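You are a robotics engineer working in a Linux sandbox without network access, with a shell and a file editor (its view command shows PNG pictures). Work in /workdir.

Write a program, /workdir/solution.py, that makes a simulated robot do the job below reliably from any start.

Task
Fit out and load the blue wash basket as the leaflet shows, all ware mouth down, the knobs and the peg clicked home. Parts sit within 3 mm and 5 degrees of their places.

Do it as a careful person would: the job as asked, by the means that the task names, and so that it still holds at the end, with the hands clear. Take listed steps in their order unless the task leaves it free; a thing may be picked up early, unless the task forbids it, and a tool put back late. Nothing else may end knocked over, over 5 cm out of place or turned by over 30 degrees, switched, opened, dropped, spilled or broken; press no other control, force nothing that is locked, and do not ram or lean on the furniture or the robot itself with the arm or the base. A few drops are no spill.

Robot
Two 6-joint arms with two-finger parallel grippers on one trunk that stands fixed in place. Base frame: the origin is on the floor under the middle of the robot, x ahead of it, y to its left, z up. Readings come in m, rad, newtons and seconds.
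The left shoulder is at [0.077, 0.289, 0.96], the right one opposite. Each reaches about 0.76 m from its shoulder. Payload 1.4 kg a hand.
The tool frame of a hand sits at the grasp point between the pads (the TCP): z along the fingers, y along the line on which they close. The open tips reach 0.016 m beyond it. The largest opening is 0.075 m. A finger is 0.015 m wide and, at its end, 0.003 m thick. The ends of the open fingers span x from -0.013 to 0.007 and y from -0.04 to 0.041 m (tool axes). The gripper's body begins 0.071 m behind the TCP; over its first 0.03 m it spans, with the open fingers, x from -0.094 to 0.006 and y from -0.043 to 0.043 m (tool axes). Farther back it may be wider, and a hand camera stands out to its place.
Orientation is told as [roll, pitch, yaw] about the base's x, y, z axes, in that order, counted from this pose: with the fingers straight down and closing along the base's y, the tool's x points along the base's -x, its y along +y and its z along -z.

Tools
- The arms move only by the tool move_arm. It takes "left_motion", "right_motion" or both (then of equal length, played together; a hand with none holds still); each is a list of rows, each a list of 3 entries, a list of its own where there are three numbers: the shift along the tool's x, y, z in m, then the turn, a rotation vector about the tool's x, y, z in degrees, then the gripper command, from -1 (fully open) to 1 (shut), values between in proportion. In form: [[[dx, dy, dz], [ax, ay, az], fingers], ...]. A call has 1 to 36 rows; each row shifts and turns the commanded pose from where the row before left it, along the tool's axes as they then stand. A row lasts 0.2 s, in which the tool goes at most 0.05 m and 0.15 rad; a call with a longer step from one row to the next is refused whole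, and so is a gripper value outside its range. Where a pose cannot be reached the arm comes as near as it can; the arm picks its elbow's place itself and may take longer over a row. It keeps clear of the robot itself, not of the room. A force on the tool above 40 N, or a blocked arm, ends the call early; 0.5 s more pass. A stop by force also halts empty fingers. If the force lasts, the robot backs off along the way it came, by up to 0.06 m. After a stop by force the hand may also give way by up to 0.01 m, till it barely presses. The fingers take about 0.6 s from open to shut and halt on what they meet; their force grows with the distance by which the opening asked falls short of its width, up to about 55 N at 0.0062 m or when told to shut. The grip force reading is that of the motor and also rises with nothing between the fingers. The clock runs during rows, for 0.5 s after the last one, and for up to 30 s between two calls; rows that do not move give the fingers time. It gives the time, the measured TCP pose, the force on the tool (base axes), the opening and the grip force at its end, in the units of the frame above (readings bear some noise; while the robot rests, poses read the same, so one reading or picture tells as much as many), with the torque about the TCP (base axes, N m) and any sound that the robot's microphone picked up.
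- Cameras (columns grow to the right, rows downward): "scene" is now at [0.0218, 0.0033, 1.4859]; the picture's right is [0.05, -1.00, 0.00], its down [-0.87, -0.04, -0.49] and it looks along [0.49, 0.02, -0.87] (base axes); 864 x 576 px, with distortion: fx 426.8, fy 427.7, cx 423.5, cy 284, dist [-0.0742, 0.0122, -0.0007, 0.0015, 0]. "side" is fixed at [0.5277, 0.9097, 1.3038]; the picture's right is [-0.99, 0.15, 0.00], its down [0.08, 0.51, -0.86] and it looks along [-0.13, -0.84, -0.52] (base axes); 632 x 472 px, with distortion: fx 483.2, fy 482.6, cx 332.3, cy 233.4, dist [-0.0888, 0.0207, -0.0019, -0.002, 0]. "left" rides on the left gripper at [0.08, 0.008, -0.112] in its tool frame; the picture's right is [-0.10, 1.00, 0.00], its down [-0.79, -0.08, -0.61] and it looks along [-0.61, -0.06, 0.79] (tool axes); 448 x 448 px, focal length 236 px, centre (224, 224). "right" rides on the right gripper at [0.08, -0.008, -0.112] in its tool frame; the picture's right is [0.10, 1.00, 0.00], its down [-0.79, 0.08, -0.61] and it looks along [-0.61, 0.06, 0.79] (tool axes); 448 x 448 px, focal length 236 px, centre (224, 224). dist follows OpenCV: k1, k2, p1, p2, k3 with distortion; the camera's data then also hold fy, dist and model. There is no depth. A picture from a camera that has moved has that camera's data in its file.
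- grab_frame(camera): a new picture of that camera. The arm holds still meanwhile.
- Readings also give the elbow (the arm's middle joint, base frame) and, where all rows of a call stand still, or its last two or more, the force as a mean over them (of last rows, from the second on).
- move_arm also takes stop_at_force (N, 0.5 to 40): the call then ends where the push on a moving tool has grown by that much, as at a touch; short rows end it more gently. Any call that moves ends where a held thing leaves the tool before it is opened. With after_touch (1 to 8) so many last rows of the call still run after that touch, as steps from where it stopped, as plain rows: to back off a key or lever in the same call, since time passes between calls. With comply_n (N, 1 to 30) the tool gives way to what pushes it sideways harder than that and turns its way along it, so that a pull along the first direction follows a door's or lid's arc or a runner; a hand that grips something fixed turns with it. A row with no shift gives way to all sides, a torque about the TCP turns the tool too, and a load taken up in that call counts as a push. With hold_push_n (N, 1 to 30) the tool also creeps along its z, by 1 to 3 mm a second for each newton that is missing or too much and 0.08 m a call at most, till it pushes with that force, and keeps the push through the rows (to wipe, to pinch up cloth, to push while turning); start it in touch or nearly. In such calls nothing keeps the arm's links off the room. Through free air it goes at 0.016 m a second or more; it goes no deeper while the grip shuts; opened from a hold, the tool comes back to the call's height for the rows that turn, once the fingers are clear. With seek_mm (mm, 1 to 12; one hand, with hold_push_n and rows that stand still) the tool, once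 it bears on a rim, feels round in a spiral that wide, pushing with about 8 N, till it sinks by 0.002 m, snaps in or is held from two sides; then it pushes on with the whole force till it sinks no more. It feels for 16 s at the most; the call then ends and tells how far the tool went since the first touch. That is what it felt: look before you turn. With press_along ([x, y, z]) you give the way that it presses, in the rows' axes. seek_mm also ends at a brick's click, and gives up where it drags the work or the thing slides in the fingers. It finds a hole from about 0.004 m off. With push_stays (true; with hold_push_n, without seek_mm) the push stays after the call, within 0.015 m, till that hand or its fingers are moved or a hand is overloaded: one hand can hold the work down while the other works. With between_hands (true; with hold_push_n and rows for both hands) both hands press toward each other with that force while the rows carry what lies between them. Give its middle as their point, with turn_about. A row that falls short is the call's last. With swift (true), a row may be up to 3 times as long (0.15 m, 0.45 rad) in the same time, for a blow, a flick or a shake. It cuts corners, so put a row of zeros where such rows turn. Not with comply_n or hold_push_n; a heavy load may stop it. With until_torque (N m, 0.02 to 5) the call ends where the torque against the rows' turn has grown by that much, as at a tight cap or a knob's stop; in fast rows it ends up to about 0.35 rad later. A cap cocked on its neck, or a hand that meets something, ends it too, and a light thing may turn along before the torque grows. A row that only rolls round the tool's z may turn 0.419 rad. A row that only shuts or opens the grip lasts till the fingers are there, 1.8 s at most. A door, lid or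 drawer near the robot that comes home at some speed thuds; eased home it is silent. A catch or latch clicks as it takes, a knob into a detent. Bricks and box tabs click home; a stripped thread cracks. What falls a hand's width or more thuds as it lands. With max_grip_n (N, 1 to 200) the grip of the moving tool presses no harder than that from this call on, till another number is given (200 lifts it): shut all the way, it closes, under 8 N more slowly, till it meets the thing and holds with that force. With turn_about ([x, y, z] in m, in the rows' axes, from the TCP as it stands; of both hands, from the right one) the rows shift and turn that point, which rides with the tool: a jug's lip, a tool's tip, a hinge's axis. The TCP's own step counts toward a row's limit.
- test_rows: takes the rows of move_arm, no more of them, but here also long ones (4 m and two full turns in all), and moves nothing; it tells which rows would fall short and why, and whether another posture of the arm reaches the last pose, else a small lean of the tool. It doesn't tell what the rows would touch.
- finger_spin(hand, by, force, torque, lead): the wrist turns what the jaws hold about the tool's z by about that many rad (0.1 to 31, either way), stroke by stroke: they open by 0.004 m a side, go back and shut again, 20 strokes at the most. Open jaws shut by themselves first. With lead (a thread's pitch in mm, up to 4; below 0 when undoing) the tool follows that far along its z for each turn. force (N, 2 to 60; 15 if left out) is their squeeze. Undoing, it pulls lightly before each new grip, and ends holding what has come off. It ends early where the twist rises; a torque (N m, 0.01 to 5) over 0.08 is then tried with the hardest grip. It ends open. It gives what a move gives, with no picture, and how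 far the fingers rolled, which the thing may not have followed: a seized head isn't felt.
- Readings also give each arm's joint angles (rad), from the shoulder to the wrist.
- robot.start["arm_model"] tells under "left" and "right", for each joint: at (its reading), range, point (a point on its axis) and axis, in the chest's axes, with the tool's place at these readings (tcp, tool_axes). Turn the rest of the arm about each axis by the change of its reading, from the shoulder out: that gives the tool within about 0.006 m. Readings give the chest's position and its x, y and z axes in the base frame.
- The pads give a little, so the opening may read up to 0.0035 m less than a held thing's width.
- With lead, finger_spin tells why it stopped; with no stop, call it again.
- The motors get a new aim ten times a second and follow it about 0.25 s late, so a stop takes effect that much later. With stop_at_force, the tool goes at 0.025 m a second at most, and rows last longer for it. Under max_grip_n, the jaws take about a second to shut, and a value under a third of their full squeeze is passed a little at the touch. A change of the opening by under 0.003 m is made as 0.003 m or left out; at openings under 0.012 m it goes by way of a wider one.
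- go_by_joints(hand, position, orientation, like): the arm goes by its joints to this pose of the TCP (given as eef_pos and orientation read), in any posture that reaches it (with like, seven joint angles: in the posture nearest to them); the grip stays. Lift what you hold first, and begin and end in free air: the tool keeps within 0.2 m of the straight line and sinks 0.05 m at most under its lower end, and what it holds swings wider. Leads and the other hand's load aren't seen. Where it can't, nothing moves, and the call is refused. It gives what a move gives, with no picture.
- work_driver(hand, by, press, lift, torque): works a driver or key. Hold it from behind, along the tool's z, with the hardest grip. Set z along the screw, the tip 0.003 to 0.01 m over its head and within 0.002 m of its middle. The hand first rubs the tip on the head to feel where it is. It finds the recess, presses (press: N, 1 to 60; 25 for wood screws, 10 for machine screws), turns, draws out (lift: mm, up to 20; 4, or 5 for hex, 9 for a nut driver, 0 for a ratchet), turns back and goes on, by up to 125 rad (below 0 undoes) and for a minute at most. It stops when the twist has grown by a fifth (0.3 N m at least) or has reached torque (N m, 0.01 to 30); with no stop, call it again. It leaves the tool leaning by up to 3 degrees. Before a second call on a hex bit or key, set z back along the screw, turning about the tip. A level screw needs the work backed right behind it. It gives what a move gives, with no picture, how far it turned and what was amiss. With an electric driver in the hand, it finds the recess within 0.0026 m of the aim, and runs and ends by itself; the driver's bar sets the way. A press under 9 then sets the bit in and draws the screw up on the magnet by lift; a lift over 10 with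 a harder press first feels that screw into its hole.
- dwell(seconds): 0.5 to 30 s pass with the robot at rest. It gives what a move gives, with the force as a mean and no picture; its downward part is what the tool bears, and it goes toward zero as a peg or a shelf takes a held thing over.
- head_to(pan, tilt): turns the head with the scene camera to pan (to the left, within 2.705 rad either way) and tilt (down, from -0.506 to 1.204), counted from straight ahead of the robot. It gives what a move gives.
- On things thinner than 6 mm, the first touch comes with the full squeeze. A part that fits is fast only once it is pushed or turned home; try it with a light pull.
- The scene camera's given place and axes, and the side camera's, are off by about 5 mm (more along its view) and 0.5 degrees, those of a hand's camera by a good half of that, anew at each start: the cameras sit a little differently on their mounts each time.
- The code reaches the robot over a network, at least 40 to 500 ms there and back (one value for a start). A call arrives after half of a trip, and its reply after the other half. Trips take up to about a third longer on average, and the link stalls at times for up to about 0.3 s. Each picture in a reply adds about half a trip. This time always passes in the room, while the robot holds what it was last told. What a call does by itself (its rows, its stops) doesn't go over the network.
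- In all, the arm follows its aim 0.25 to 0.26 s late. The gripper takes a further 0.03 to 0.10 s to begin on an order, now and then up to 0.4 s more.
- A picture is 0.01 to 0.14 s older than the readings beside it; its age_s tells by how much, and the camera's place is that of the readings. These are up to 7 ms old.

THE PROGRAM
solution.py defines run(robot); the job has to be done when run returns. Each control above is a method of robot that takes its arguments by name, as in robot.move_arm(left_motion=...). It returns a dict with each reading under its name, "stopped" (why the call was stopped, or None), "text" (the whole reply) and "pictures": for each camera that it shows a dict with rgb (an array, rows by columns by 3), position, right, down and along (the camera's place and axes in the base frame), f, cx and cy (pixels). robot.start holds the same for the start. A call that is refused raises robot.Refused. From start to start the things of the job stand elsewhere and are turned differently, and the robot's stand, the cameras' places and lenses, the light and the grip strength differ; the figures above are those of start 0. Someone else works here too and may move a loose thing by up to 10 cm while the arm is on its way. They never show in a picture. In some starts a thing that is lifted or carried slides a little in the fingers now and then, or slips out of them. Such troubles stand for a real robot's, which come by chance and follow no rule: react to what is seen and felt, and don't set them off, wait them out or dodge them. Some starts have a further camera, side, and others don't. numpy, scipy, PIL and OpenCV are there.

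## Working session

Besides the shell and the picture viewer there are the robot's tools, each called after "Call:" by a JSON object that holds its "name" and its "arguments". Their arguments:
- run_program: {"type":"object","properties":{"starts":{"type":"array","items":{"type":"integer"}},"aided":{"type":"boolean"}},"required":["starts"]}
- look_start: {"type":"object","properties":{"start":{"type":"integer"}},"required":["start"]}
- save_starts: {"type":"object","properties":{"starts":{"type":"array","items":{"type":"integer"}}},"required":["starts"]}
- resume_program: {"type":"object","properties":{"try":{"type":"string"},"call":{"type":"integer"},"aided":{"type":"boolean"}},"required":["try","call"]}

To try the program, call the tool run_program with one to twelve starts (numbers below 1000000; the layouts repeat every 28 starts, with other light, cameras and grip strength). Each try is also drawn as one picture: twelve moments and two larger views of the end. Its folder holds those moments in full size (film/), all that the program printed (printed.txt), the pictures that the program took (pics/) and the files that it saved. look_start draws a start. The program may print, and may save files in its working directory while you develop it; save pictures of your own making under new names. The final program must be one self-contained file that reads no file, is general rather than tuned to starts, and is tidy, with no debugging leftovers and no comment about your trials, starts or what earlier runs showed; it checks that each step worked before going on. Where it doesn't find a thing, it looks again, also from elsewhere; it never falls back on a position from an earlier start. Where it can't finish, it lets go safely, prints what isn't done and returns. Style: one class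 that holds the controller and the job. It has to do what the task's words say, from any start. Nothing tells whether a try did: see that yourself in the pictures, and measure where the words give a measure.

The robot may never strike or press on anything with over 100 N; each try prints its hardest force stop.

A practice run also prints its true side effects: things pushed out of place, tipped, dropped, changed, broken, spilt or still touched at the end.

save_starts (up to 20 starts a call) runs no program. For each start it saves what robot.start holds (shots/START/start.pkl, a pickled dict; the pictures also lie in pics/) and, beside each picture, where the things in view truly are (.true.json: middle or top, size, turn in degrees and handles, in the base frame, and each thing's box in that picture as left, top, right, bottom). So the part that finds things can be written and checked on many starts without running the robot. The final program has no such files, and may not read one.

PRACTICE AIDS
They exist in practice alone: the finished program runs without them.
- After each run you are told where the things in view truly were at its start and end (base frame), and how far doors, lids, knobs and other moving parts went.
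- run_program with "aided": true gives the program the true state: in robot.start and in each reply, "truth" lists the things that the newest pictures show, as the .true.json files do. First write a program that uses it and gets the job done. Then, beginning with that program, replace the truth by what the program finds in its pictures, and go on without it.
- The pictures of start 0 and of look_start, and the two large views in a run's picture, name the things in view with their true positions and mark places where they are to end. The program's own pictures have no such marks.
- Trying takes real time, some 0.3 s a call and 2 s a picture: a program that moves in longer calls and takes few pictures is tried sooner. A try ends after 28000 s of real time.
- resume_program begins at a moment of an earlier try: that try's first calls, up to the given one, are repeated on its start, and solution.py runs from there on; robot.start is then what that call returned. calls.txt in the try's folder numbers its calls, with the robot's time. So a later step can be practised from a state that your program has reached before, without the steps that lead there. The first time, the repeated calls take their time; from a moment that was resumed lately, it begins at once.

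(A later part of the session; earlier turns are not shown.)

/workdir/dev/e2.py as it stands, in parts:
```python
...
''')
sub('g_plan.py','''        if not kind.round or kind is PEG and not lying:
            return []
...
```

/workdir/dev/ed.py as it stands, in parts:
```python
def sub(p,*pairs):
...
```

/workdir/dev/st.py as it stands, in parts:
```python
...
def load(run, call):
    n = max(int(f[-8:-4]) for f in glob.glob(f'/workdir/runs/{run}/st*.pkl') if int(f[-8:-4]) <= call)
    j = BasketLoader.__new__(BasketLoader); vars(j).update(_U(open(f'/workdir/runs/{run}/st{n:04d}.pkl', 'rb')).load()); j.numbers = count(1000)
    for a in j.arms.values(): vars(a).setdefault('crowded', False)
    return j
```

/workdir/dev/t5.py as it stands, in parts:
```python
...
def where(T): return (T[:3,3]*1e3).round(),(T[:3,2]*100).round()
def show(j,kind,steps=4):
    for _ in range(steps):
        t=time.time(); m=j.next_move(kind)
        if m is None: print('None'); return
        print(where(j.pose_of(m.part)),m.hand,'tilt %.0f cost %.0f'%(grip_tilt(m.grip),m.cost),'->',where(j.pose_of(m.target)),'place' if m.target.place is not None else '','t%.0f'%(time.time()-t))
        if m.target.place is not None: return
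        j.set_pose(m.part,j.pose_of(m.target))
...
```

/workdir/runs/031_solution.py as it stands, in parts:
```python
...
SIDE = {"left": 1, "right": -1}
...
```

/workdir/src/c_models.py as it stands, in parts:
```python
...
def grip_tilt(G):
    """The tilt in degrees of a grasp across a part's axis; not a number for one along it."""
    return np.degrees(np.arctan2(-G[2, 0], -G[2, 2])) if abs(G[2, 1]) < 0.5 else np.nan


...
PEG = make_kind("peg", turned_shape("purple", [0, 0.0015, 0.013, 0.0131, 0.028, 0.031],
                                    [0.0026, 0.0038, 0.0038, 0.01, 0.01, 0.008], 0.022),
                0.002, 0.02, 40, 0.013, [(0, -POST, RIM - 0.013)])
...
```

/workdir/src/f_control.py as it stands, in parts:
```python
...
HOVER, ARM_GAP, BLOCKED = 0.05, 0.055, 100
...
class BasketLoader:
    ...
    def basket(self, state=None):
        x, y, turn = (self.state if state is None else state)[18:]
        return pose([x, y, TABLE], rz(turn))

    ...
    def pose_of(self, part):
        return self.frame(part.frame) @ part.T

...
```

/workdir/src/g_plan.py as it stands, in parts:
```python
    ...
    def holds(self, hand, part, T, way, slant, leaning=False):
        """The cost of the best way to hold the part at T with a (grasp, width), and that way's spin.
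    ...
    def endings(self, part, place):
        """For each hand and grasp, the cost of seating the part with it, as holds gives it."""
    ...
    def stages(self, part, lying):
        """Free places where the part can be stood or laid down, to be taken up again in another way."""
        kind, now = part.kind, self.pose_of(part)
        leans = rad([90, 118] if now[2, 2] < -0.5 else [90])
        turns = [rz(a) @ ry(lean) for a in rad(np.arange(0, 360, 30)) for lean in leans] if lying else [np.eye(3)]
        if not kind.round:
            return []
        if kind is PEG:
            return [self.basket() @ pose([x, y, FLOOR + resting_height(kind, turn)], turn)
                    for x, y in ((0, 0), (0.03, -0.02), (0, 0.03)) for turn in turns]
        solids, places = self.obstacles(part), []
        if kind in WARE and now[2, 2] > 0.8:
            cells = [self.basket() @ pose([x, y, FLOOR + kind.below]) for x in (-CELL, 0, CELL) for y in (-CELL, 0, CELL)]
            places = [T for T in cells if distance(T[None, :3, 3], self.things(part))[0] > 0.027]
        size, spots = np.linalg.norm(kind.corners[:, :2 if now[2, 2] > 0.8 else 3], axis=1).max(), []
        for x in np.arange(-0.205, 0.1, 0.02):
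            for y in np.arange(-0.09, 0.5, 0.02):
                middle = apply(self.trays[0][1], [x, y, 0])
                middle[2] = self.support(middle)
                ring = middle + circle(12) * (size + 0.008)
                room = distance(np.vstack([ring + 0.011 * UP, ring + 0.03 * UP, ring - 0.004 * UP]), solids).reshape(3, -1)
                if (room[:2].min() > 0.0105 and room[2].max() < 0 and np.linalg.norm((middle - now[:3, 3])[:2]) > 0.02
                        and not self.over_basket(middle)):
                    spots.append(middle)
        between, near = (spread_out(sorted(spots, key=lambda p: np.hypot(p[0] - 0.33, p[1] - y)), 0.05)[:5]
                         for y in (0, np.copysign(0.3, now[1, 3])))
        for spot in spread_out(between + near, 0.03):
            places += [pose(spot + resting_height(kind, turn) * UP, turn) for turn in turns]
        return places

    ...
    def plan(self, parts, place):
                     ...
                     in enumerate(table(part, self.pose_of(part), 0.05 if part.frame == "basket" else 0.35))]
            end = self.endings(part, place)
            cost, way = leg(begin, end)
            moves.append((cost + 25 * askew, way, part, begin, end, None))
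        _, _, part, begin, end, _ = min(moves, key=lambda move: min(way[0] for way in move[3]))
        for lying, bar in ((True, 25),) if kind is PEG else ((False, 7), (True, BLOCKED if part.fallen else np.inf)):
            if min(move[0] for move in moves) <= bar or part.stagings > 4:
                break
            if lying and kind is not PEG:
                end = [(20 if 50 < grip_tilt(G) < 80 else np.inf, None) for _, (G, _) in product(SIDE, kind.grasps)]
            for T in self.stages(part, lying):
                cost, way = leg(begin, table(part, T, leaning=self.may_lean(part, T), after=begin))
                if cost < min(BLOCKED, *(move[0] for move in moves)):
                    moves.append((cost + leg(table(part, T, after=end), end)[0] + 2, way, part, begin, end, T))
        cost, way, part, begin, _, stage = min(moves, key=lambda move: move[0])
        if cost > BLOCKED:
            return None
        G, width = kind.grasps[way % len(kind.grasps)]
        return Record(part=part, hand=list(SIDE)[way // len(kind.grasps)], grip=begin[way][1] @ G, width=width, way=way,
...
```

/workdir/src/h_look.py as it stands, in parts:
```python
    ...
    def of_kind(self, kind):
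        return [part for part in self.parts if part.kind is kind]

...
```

```bash
cd /workdir && cat dev/st.py dev/t5.py dev/tail.py dev/inj.py
```

```text
# load(run, call) -> (module namespace, job) from a checkpoint with the current sources
import glob, pickle, io, sys, os
import numpy as np
np.set_printoptions(precision=3, suppress=True, linewidth=160)
M = {}
exec(compile(''.join(open(f).read() for f in sorted(glob.glob('/workdir/src/[a-z]_*.py'))), 'src', 'exec'), M)
M['_say'] = lambda *a: None
globals().update({k: v for k, v in M.items() if not k.startswith('__')})
class _U(pickle.Unpickler):
    def persistent_load(self, p): return STEPS[p[1]] if p[0] == 'k' else STEPS[p[1]].places[p[2]]
def load(run, call):
    n = max(int(f[-8:-4]) for f in glob.glob(f'/workdir/runs/{run}/st*.pkl') if int(f[-8:-4]) <= call)
    j = BasketLoader.__new__(BasketLoader); vars(j).update(_U(open(f'/workdir/runs/{run}/st{n:04d}.pkl', 'rb')).load()); j.numbers = count(1000)
    for a in j.arms.values(): vars(a).setdefault('crowded', False)
    return j
from st import *
import time
def where(T): return (T[:3,3]*1e3).round(),(T[:3,2]*100).round()
def show(j,kind,steps=4):
    for _ in range(steps):
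        t=time.time(); m=j.next_move(kind)
        if m is None: print('None'); return
        print(where(j.pose_of(m.part)),m.hand,'tilt %.0f cost %.0f'%(grip_tilt(m.grip),m.cost),'->',where(j.pose_of(m.target)),'place' if m.target.place is not None else '','t%.0f'%(time.time()-t))
        if m.target.place is not None: return
        j.set_pose(m.part,j.pose_of(m.target))
if __name__=='__main__':
    j=load('029_start265',400); show(j,KNOB)
    for run,n in (('029_start257',70),('029_start257',235),('029_start265',104),('029_start254',80),('029_start260',104)):
        j=load(run,n); 
        for p in j.parts: p.examined=True
        print(run,n); show(j,PEG)

# ================= development only
import pickle, time, io, base64, zlib, traceback
np.set_printoptions(precision=1, suppress=True, linewidth=200)
_TRUTH = {}; _G = globals(); _N = [0]; _LOG = []; _CLOCK = [0]; _SAVE = _G.get('_SAVE', True)
_IDS = {id(k): ('k', i) for i, k in enumerate(STEPS)}
_IDS.update({id(T): ('p', i, n) for i, k in enumerate(STEPS) for n, T in enumerate(k.places)})
class _P(pickle.Pickler):
    def persistent_id(self, o): return _IDS.get(id(o))
class _U(pickle.Unpickler):
    def persistent_load(self, p): return STEPS[p[1]] if p[0] == 'k' else STEPS[p[1]].places[p[2]]
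def _dump(j):
    b = io.BytesIO(); d = {k: v for k, v in vars(j).items() if k not in ('robot', 'numbers', 'prepare', 'do_step')}
    d['reply'] = {k: v for k, v in d['reply'].items() if k not in ('pictures', 'truth', 'arm_model')}; _P(b).dump(d); return b.getvalue()
_OUT = open('dbg.txt', 'w') if _SAVE else None
def _say(*a): print('%d|%.0f' % (_N[0], _CLOCK[0]), *a, flush=True, file=_OUT)
class _Robot:
    def __init__(s, r): s.r = r; s.start = r.start; s.Refused = r.Refused; _LOG.append(('start', {}, {k: v for k, v in r.start.items() if k != 'pictures'}))
    def __getattr__(s, name):
        def call(**kw):
            _N[0] += 1; r = getattr(s.r, name)(**kw); _CLOCK[0] = r.get('clock', _CLOCK[0]); q = dict(r)
            q['pictures'] = {c: {k: (cv2.imencode('.png', v)[1] if k == 'rgb' else v) for k, v in p.items()} for c, p in (r.get('pictures') or {}).items()} if _SAVE else {}
            _LOG.append((name, kw, q))
            if _N[0] > _G.get('_CAP', 900) + _G.get('_CALL', 0): raise RuntimeError('cap')
            if q['pictures'] and r.get('truth'): _TRUTH.update({t['name']: t for t in r['truth']}, all=r['truth'])
            if r.get('stopped'): _say('  STOP', r['stopped'][:110])
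            for line in r.get('text', '').split('\n'):
                if any(w in line.lower() for w in ('heard', 'out of reach')): _say('  SOUND', line[-110:])
            return r
        return call
def _overlay(view, fit, tag):
    if not _SAVE or not hasattr(fit, 'pixels'): return
    im = cv2.resize(view.rgb.clip(0, 255).astype(np.uint8), None, fx=2, fy=2, interpolation=cv2.INTER_CUBIC)
    for p, f in zip(fit.pixels, fit.found): cv2.circle(im, tuple(int(x) for x in np.round((p * 2 + .5) * 16)), 10, (255, 255, 0) if f > .4 else (255, 0, 255), -1, cv2.LINE_AA, 4)
    if im.shape[0] == 896: im = im[:640][::-1, ::-1]
    cv2.imwrite('o%04d_%s.jpg' % (_N[0], tag), np.ascontiguousarray(im[..., ::-1]), [1, 85])
_last = {}
def _keep(name):
    f = _G[name]
    def g(*a, **k): _last[name] = r = f(*a, **k); return r
    _G[name] = g
_keep('fit_basket'); _keep('track_part'); _tg = track_grid
def track_grid(*a): _last['track_part'] = r = _tg(*a); return r
def _mm(A, B): v = to_vector(inv(A) @ B); return '%s%s' % (A[:3, :3] @ v[:3] * 1e3, np.degrees(A[:3, :3] @ v[3:]))
def _where(T): return '%s ax%s' % (np.round(T[:3, 3] * 1e3).astype(int), np.round(T[:3, 2] * 100).astype(int))
def _wrap(name, before=None, after=None):
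    f = getattr(BasketLoader, name)
    def g(self, *a, **k):
        m = before(self, *a, **k) if before else None; r = f(self, *a, **k)
        if after: after(self, r, m, *a, **k)
        return r
    setattr(BasketLoader, name, g)
_wrap('sight_basket', lambda j, v, *a, **k: inv(j.tool(v.hand)) @ j.basket(), lambda j, r, m, v, *a, **k: (
    _say('   B', v.hand[0], r, '%.2f %.2f n%d' % (_last['fit_basket'].score, _last['fit_basket'].rim, _last['fit_basket'].count), _mm(j.basket() @ inv(m), j.tool(v.hand))),
    (not r or _last['fit_basket'].score < .45) and _overlay(v, _last['fit_basket'], 'B' + v.hand[0])))
_wrap('sight_part', lambda j, v, p, *a, **k: j.pose_of(p), lambda j, r, m, v, p, *a, **k: (
    _say('   P', v.hand[0], p.kind.name[:5], p.frame, r, '%.2f n%d s%.1f' % (_last['track_part'].score, _last['track_part'].count, getattr(_last['track_part'], 'swell', 9)), _mm(m, j.pose_of(p))), _overlay(v, _last['track_part'], 'P' + v.hand[0])))
_wrap('survey', None, lambda j, r, m: (_say('survey', r, _where(j.basket()), round(np.degrees(j.state[20])), len(j.parts)), [_say('  ', p.kind.name, _where(j.pose_of(p))) for p in j.parts if p.kind in (PEG, KNOB, GRID)]))
_wrap('calibrate', None, lambda j, r, m, h: _say('calibrate', h, r, np.degrees(j.errors(h)[0]), j.errors(h)[1] * 1e3, (j.arms[h].mount - CAMERA_IN_TOOL[h])[:3, 3] * 1e3))
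_wrap('drag_basket', None, lambda j, r, m, h, route: _say('drag', r, len(route), _where(j.basket()), round(np.degrees(j.state[20])), 'goal', _where(route[-1])))
_wrap('examine', lambda j, p: time.process_time(), lambda j, r, m, p: _say(' examine', p.kind.name, r, _where(j.pose_of(p)), '' if p.kind.round else 'x%s' % np.round(j.pose_of(p)[:3, 0] * 100).astype(int), getattr(p, 'note', ''), 't%.0f' % (time.process_time() - m)))
_wrap('search', None, lambda j, r, m, k: _say(' search', k.name, r, [_where(j.pose_of(p)) for p in j.of_kind(k) if p.place is None]))
_wrap('plan', lambda j, *a, **k: time.process_time(), lambda j, r, m, *a, **k: _say('PLAN', None if r is None else '%s %s %s tilt %.0f w%.0f cost %.0f -> %s %s t%.0f' % (
    r.part.kind.name, _where(j.pose_of(r.part)), r.hand, grip_tilt(r.grip), r.width * 1e3, r.cost, 'stage' if r.target.place is None else 'place', _where(j.pose_of(r.target)), time.process_time() - m)))
_wrap('grip', None, lambda j, r, m, mv: _say(' pick', r, 'open %.1f' % (1e3 * j.opening(mv.hand)), 'F %.0f' % j.reply[mv.hand + '_finger_force']))
_wrap('watch', None, lambda j, r, m, h, p: (_say('   W', h[0], r is not None, '%.2f %.2f n%d' % (_last['fit_basket'].score, _last['fit_basket'].rim, _last['fit_basket'].count))))
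_wrap('press', None, lambda j, r, m, h, T, p, f: _say('   Push %.0f' % f[-1], r, _mm(T, j.tool(h)), 'z%.1f' % (1e3 * (j.tool(h)[2, 3] - TABLE)), np.array(j.reply[h + '_wrist_force'])))
_wrap('creep', lambda j, *a: _N[0], lambda j, r, m, h, T, p: _say('   C', r, _N[0] - m, (apply(j.tool(h), p) - apply(T, p)) * 1e3, 'yaw %.1f' % np.degrees(yaw_of(j.tool(h) @ inv(T))), np.array(j.reply[h + '_wrist_force'])))
_wrap('observe', None, lambda j, r, m, mv, *a, **k: _say('   O', bool(r), (j.offsets(mv) * 1e3).round(1).tolist()))
_wrap('set_aside', None, lambda j, r, m, mv: _say(' set_aside', j.held(mv.hand) is None))
_wrap('put', None, lambda j, r, m, mv: _say(' put', r))
_wrap('glide', None, lambda j, r, m, h, T, *a, **k: _say('    g', r, _mm(T, j.tool(h)), 'z%.1f' % (1e3 * (j.tool(h)[2, 3] - TABLE)), np.array(j.reply[h + '_wrist_force'])))
def _true(j, p, place):
    B = _TRUTH.get('wash basket'); c = [t for t in _TRUTH.get('all', []) if p.kind.name.split()[-1] in t['name'] and p.kind.name.split()[0] in t['name']]
    if not B or not c: return ''
    yaw = j.state[20] + wrap(rad(B['yaw']) - j.state[20], np.pi / 2); F = pose([*B['centre'][:2], TABLE], rz(yaw)) @ pose([0, .01, 0])
    return 'TRUE %s' % (min((apply(inv(F), t['centre']) - place[:3, 3] for t in c), key=np.linalg.norm) * 1e3)
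_wrap('check_place', None, lambda j, r, m, p, t, *a: _say('CHECK', p.kind.name, r, 'click' if p.clicked else (p.T - t)[:3, 3] * 1e3, _true(j, p, t)))
_wrap('sync', None, lambda j, r, m, h: _say('    g sync', h, j.arms[h].synced, _mm(j.arms[h].command, j.read_pose(h))))
_wrap('find_basket_again', None, lambda j, r, m, h: _say(' refind', r, _where(j.basket()), round(np.degrees(j.state[20]))))
def _check(j, r, m, *a, **k):
    if _SAVE: open('st%04d.pkl' % _N[0], 'wb').write(_dump(j))
_wrap('fit_one', None, _check); _wrap('prepare', None, _check)
def run(robot):
    t = time.process_time(); robot = _Robot(robot)
    try:
        if '_STATE' in _G:
            j = BasketLoader.__new__(BasketLoader); vars(j).update(_U(io.BytesIO(zlib.decompress(base64.b64decode(_STATE)))).load())
            j.robot, j.prepare, _N[0] = robot, lambda: True, _CALL; j.basket_misses = 0; j.numbers = count(1000)
        else: j = BasketLoader(robot)
        step = j.do_step
        def do_step(k):
            if '_ONLY' in _G and k.name[:2] not in _ONLY: return True
            r = step(k); _say('STEP', k.name, r)
            return True if '_INJECT' in _G else r or k in PUSH_FITS
        j.do_step = do_step
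        if '_HOOK' in _G: _HOOK(j)
        _G['_J'] = j; j.run()
    except Exception as e: str(e) != 'cap' and print(traceback.format_exc()[-500:]); _say(traceback.format_exc()[-600:] if str(e) != 'cap' else 'CAP')
    finally:
        if _SAVE: pickle.dump(_LOG, open('log.pkl', 'wb'))
    print('cpu %.0f calls %d' % (time.process_time() - t, _N[0]))
# drop injection: _INJECT = {kind prefix: (first row, last row)}, each part at most once
if '_INJECT' in _G:
    _DROP = {}; _RNG = [None]
    def _arm_drop(j, r, m, mv):
        span = _INJECT.get(mv.part.kind.name[:2])
        if _RNG[0] is None: _RNG[0] = np.random.default_rng(int(abs(j.state[18]) * 1e6))
        _DROP.clear()
        if r and span and len(mv.part.tried) == 1 and not getattr(mv.part, 'injected', False) and _RNG[0].random() < span[2] and _INJECT.get('n', 99) > 0:
            mv.part.injected = True; _INJECT['n'] = _INJECT.get('n', 99) - 1
            _DROP.update(hand=mv.hand, width=j.opening(mv.hand), rows=int(_RNG[0].integers(4, 8) if _RNG[0].random() < .45 else _RNG[0].integers(span[0], span[1])))
    _wrap('grip', None, _arm_drop)
    def _move_arm(s, **kw):
        plain = _Robot.__getattr__(s, 'move_arm'); key = _DROP.get('hand', '') + '_motion'
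        if key not in kw: return plain(**kw)
        rows, k = kw[key], _DROP['rows']; _DROP['rows'] -= len(rows)
        if k >= len(rows): return plain(**kw)
        g = 1 - 2 * (_DROP['width'] + 0.007) / FULL_OPENING; still = [[0, 0, 0], [0, 0, 0]]; _DROP.clear(); _say('  INJECT row', k, 'of', len(rows))
        rows = rows[:k] + [[*r[:2], g] for r in (rows[k:] + [still] * 3)[:3]]
        plain(**{key: rows[-36:]}); r = plain(**{key: [still + [1.0]] * 3}); r['stopped'] = 'injected: the held thing left the tool'
        return r
    _Robot.move_arm = _move_arm
_wrap('hand_over', None, lambda j, r, m, mv: _say(' hand_over', r, 'open %.1f' % (1e3 * j.opening(mv.hand))))
_wrap('lift', lambda j, mv: j.tool(mv.hand), lambda j, r, m, mv: (not r or abs(m[2, 1]) > .08) and _say(' lift', bool(r), 'roll %.0f' % np.degrees(np.arcsin(m[2, 1])), 'held' if j.held(mv.hand) else 'gone'))
def _dump_ex(j, p, views):
    if _SAVE and (p.tried or p.upset): pickle.dump((_dump(j), [id(q) for q in j.parts].index(id(p)), [Record(**dict(vars(v), cache={})) for v in views], _TRUTH.get('all')), open('ex%04d.pkl' % _N[0], 'wb'))
_wrap('likeliest_fit', _dump_ex)
_INJECT={'pe':(4,8,.35),'gr':(4,8,.25),'kn':(4,8,.4)}
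```

```bash
cd /workdir/dev && export OMP_NUM_THREADS=1 && cat > x2.py <<'E'
from t5 import *
j=load('031_start274',60)
for p in j.parts: p.examined=True
p=j.of_kind(PEG)[0]; print(where(j.pose_of(p)), where(j.basket()), np.degrees(j.state[20]), where(j.trays[0][1]), j.fixtures[0][1][:3,3])
p.fallen=True
ways=list(product(SIDE,PEG.grasps))
begin=[j.holds(h,p,j.pose_of(p),G,0.35) for h,G in ways]
end=j.endings(p,PEG.places[0])
for (h,(G,w)),b,e in zip(ways,begin,end):
    if b[0]<np.inf or e[0]<np.inf: print(h,'%.0f'%grip_tilt(G),'%.1f %.1f'%(b[0],e[0]))
for T in j.stages(p,True):
    t=[j.holds(h,p,T,G,0.05)[0] for h,G in ways]
    a=min(x+b[0] for x,b in zip(t,begin)); c=min(x+b[0] for x,b in zip(t,end))
    print(where(T),'%.1f %.1f'%(a,c))
E
python3 x2.py
```

```text
(array([ 441., -305.,  757.]), array([ 49., -87.,  -0.])) (array([503.,  38., 740.]), array([  0.,   0., 100.])) -92.18618949647467 (array([ 627., -218.,  740.]), array([  0.,   0., 100.])) [ 0.465 -0.297  0.74 ]
left -0 inf 1.0
left 10 inf 1.2
left 18 inf 1.6
left 25 inf 2.1
left 150 150.1 inf
right -150 200.2 inf
right -135 138.3 inf
right -120 134.5 inf
right -105 133.1 inf
right -90 134.0 inf
right -0 inf 1.8
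right 10 inf 1.3
right 18 inf 1.7
right 25 inf 2.2
right 31 inf 2.5
right 36 inf 2.6
right 40 inf 2.8
right 43 inf 2.9
right 46 inf 3.1
right 52 inf 3.3
right 56 134.7 3.4
right 60 133.5 3.5
right 64 132.8 3.7
right 75 131.4 4.5
right 90 130.7 5.9
right 105 131.0 inf
right 120 131.7 inf
right 135 132.8 inf
right 150 151.2 inf
right nan 3.5 inf
(array([503.,  38., 758.]), array([  -4., -100.,    0.])) 9.2 inf
(array([503.,  38., 758.]), array([ 47., -88.,   0.])) 9.0 inf
(array([503.,  38., 758.]), array([ 85., -53.,   0.])) 9.0 inf
(array([503.,  38., 758.]), array([100.,  -4.,   0.])) 135.7 inf
(array([503.,  38., 758.]), array([88., 47.,  0.])) 135.4 inf
(array([503.,  38., 758.]), array([53., 85.,  0.])) 10.5 inf
(array([503.,  38., 758.]), array([  4., 100.,   0.])) 268.9 252.3
(array([503.,  38., 758.]), array([-47.,  88.,   0.])) inf inf
(array([503.,  38., 758.]), array([-85.,  53.,   0.])) 142.1 13.0
(array([503.,  38., 758.]), array([-100.,    4.,    0.])) inf inf
(array([503.,  38., 758.]), array([-88., -47.,   0.])) inf inf
(array([503.,  38., 758.]), array([-53., -85.,   0.])) 14.2 inf
(array([482.,   9., 758.]), array([  -4., -100.,    0.])) 8.4 inf
(array([482.,   9., 758.]), array([ 47., -88.,   0.])) 8.2 138.6
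(array([482.,   9., 758.]), array([ 85., -53.,   0.])) 8.3 inf
(array([482.,   9., 758.]), array([100.,  -4.,   0.])) 8.5 inf
(array([482.,   9., 758.]), array([88., 47.,  0.])) 9.5 inf
(array([482.,   9., 758.]), array([53., 85.,  0.])) 8.1 inf
(array([482.,   9., 758.]), array([  4., 100.,   0.])) 134.1 inf
(array([482.,   9., 758.]), array([-47.,  88.,   0.])) 137.5 inf
(array([482.,   9., 758.]), array([-85.,  53.,   0.])) 134.4 7.9
(array([482.,   9., 758.]), array([-100.,    4.,    0.])) inf inf
(array([482.,   9., 758.]), array([-88., -47.,   0.])) 163.2 251.6
(array([482.,   9., 758.]), array([-53., -85.,   0.])) 9.7 inf
(array([533.,  37., 758.]), array([  -4., -100.,    0.])) 10.5 inf
(array([533.,  37., 758.]), array([ 47., -88.,   0.])) 9.0 inf
(array([533.,  37., 758.]), array([ 85., -53.,   0.])) 136.7 inf
(array([533.,  37., 758.]), array([100.,  -4.,   0.])) 136.1 inf
(array([533.,  37., 758.]), array([88., 47.,  0.])) 135.4 inf
(array([533.,  37., 758.]), array([53., 85.,  0.])) 160.0 inf
(array([533.,  37., 758.]), array([  4., 100.,   0.])) 330.9 252.0
(array([533.,  37., 758.]), array([-47.,  88.,   0.])) inf inf
(array([533.,  37., 758.]), array([-85.,  53.,   0.])) inf inf
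(array([533.,  37., 758.]), array([-100.,    4.,    0.])) inf inf
(array([533.,  37., 758.]), array([-88., -47.,   0.])) inf inf
(array([533.,  37., 758.]), array([-53., -85.,   0.])) inf inf
```

```bash
cd /workdir/dev && export OMP_NUM_THREADS=1 && python3 - <<'E'
from ed import sub
sub('g_plan.py', "for x, y in ((0, 0), (0.03, -0.02), (0, 0.03)) for turn in turns]", "for x, y in product((0, 0.04, -0.04), (0, -0.035, 0.035)) for turn in turns]")
E
cat > x3.py <<'E'
from t5 import *
for run,n in (('031_start274',60),('029_start257',70),('029_start257',235),('029_start265',104),('029_start254',80),('029_start260',104)):
    j=load(run,n)
    for p in j.parts: p.examined=True
    print(run,n); show(j,PEG)
E
python3 x3.py
```

```text
031_start274 60
None
029_start257 70
(array([ 356., -222.,  764.]), array([  0.,   0., 100.])) right tilt 10 cost 2 -> (array([326., 102., 794.]), array([  0.,   0., 100.])) place t4
029_start257 235
(array([415.,  68., 761.]), array([-88., -48.,   1.])) left tilt -75 cost 14 -> (array([436.,  57., 758.]), array([-86.,  51.,   0.]))  t16
(array([436.,  57., 758.]), array([-86.,  51.,   0.])) right tilt 75 cost 8 -> (array([325.,  99., 794.]), array([  0.,   0., 100.])) place t3
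029_start265 104
(array([431., 108., 756.]), array([ 52., -86.,  -2.])) right tilt 90 cost 12 -> (array([291., 104., 794.]), array([  0.,   0., 100.])) place t2
029_start254 80
(array([435., 142., 772.]), array([  0.,   0., 100.])) left tilt -0 cost 1 -> (array([324., 146., 794.]), array([  0.,   0., 100.])) place t3
029_start260 104
(array([423.,  64., 758.]), array([-76., -44., -47.])) left tilt 105 cost 18 -> (array([408., 136., 758.]), array([ 49., -87.,   0.]))  t7
(array([408., 136., 758.]), array([ 49., -87.,   0.])) right tilt 64 cost 9 -> (array([331.,  97., 794.]), array([  0.,   0., 100.])) place t2
```

```bash
cd /workdir/dev && export OMP_NUM_THREADS=1 && cat >> x2.py <<'E'
print()
for T in j.stages(p,True):
    if T[0,2]<-.4 and T[1,2]>0 or T[1,2]>0.9:
        t=[j.holds(h,p,T,G,0.05)[0] for h,G in ways]
        k=int(np.argmin([x+b[0] for x,b in zip(t,begin)]))
        print(where(T),'%.1f %.1f'%(t[k]+begin[k][0], min(x+b[0] for x,b in zip(t,end))),k, [round(x) for x in t[-2:] if x<np.inf])
E
sed -i 's/^for T in j.stages(p,True):$/for T in j.stages(p,True)[:0]:/;' x2.py; python3 - <<'E'
s=open('x2.py').read(); i=s.rindex('[:0]'); open('x2.py','w').write(s[:i]+s[i+4:])
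E
python3 x2.py | tail -40
```

```text
right 135 132.8 inf
right 150 151.2 inf
right nan 3.5 inf

(array([503.,  38., 758.]), array([  4., 100.,   0.])) 268.9 252.3 63 [6]
(array([503.,  38., 758.]), array([-47.,  88.,   0.])) inf inf 0 [5]
(array([503.,  38., 758.]), array([-85.,  53.,   0.])) 142.1 13.0 59 [6]
(array([503.,  38., 758.]), array([-100.,    4.,    0.])) inf inf 0 [139]
(array([468.,  39., 758.]), array([  4., 100.,   0.])) 135.0 252.6 62 [5]
(array([468.,  39., 758.]), array([-47.,  88.,   0.])) 264.3 inf 63 [5]
(array([468.,  39., 758.]), array([-85.,  53.,   0.])) 136.2 10.3 61 [5]
(array([468.,  39., 758.]), array([-100.,    4.,    0.])) inf inf 0 [5]
(array([538.,  37., 758.]), array([  4., 100.,   0.])) 331.0 252.0 64 [6]
(array([538.,  37., 758.]), array([-47.,  88.,   0.])) inf inf 0 [6]
(array([538.,  37., 758.]), array([-85.,  53.,   0.])) inf inf 0 [129]
(array([538.,  37., 758.]), array([-100.,    4.,    0.])) inf inf 0 [166]
(array([501.,  -2., 758.]), array([  4., 100.,   0.])) 135.8 inf 63 [5]
(array([501.,  -2., 758.]), array([-47.,  88.,   0.])) inf inf 0 [5]
(array([501.,  -2., 758.]), array([-85.,  53.,   0.])) 135.1 8.2 60 [5]
(array([501.,  -2., 758.]), array([-100.,    4.,    0.])) inf inf 0 [6]
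(array([466.,  -1., 758.]), array([  4., 100.,   0.])) 133.7 inf 62 [4]
(array([466.,  -1., 758.]), array([-47.,  88.,   0.])) 134.0 9.3 61 [4]
(array([466.,  -1., 758.]), array([-85.,  53.,   0.])) 134.0 9.2 61 [4]
(array([466.,  -1., 758.]), array([-100.,    4.,    0.])) inf inf 0 [5]
(array([536.,  -3., 758.]), array([  4., 100.,   0.])) 136.5 inf 63 [6]
(array([536.,  -3., 758.]), array([-47.,  88.,   0.])) inf inf 0 [6]
(array([536.,  -3., 758.]), array([-85.,  53.,   0.])) 138.4 9.3 59 [6]
(array([536.,  -3., 758.]), array([-100.,    4.,    0.])) inf inf 0 [8]
(array([504.,  78., 758.]), array([  4., 100.,   0.])) 293.0 251.1 64 [7]
(array([504.,  78., 758.]), array([-47.,  88.,   0.])) inf inf 0 [6]
(array([504.,  78., 758.]), array([-85.,  53.,   0.])) inf inf 0 [6]
(array([504.,  78., 758.]), array([-100.,    4.,    0.])) inf inf 0 [160]
(array([469.,  79., 758.]), array([  4., 100.,   0.])) 263.2 251.1 63 [6]
(array([469.,  79., 758.]), array([-47.,  88.,   0.])) inf inf 0 [6]
(array([469.,  79., 758.]), array([-85.,  53.,   0.])) inf inf 0 [6]
(array([469.,  79., 758.]), array([-100.,    4.,    0.])) inf inf 0 [135]
(array([539.,  77., 758.]), array([  4., 100.,   0.])) 288.0 251.1 64 [7]
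(array([539.,  77., 758.]), array([-47.,  88.,   0.])) inf inf 0 [27]
(array([539.,  77., 758.]), array([-85.,  53.,   0.])) inf inf 0 [161]
(array([539.,  77., 758.]), array([-100.,    4.,    0.])) inf inf 0 [152]
```

```bash
cd /workdir/dev && export OMP_NUM_THREADS=1 && python3 - <<'E'
from ed import sub
sub('g_plan.py', """            if lying and kind is not PEG:
                end = [(20 if 50 < grip_tilt(G) < 80 else np.inf, None) for _, (G, _) in product(SIDE, kind.grasps)]
""", """            tilts = [grip_tilt(G) for _, (G, _) in product(SIDE, kind.grasps)]
            if kind is PEG:
                end = [(25, None) if np.isnan(tilt) and now[0] > BLOCKED else way for tilt, now, way in zip(tilts, begin, end)]
            elif lying:
                end = [(20 if 50 < tilt < 80 else np.inf, None) for tilt in tilts]
""")
sub('g_plan.py', "for x, y in product((0, 0.04, -0.04), (0, -0.035, 0.035)) for turn in turns]", "for x, y in ((0, 0), (0.035, -0.025), (0, 0.03), (-0.035, -0.025)) for turn in turns]")
E
python3 x3.py
```

```text
031_start274 60
(array([ 441., -305.,  757.]), array([ 49., -87.,  -0.])) right tilt nan cost 40 -> (array([477.,   4., 758.]), array([ 85., -53.,   0.]))  t3
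(array([477.,   4., 758.]), array([ 85., -53.,   0.])) left tilt nan cost 20 -> (array([477.,   4., 758.]), array([-85.,  53.,   0.]))  t5
(array([477.,   4., 758.]), array([-85.,  53.,   0.])) right tilt 75 cost 8 -> (array([392.,  42., 794.]), array([  0.,   0., 100.])) place t2
029_start257 70
(array([ 356., -222.,  764.]), array([  0.,   0., 100.])) right tilt 10 cost 2 -> (array([326., 102., 794.]), array([  0.,   0., 100.])) place t3
029_start257 235
(array([415.,  68., 761.]), array([-88., -48.,   1.])) left tilt -75 cost 14 -> (array([411.,  63., 758.]), array([-86.,  51.,   0.]))  t11
(array([411.,  63., 758.]), array([-86.,  51.,   0.])) right tilt 75 cost 8 -> (array([325.,  99., 794.]), array([  0.,   0., 100.])) place t3
029_start265 104
(array([431., 108., 756.]), array([ 52., -86.,  -2.])) right tilt 90 cost 12 -> (array([291., 104., 794.]), array([  0.,   0., 100.])) place t2
029_start254 80
(array([435., 142., 772.]), array([  0.,   0., 100.])) left tilt -0 cost 1 -> (array([324., 146., 794.]), array([  0.,   0., 100.])) place t3
029_start260 104
(array([423.,  64., 758.]), array([-76., -44., -47.])) left tilt -90 cost 17 -> (array([417.,  61., 758.]), array([-86.,  51.,   0.]))  t7
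(array([417.,  61., 758.]), array([-86.,  51.,   0.])) right tilt 75 cost 7 -> (array([331.,  97., 794.]), array([  0.,   0., 100.])) place t2
```

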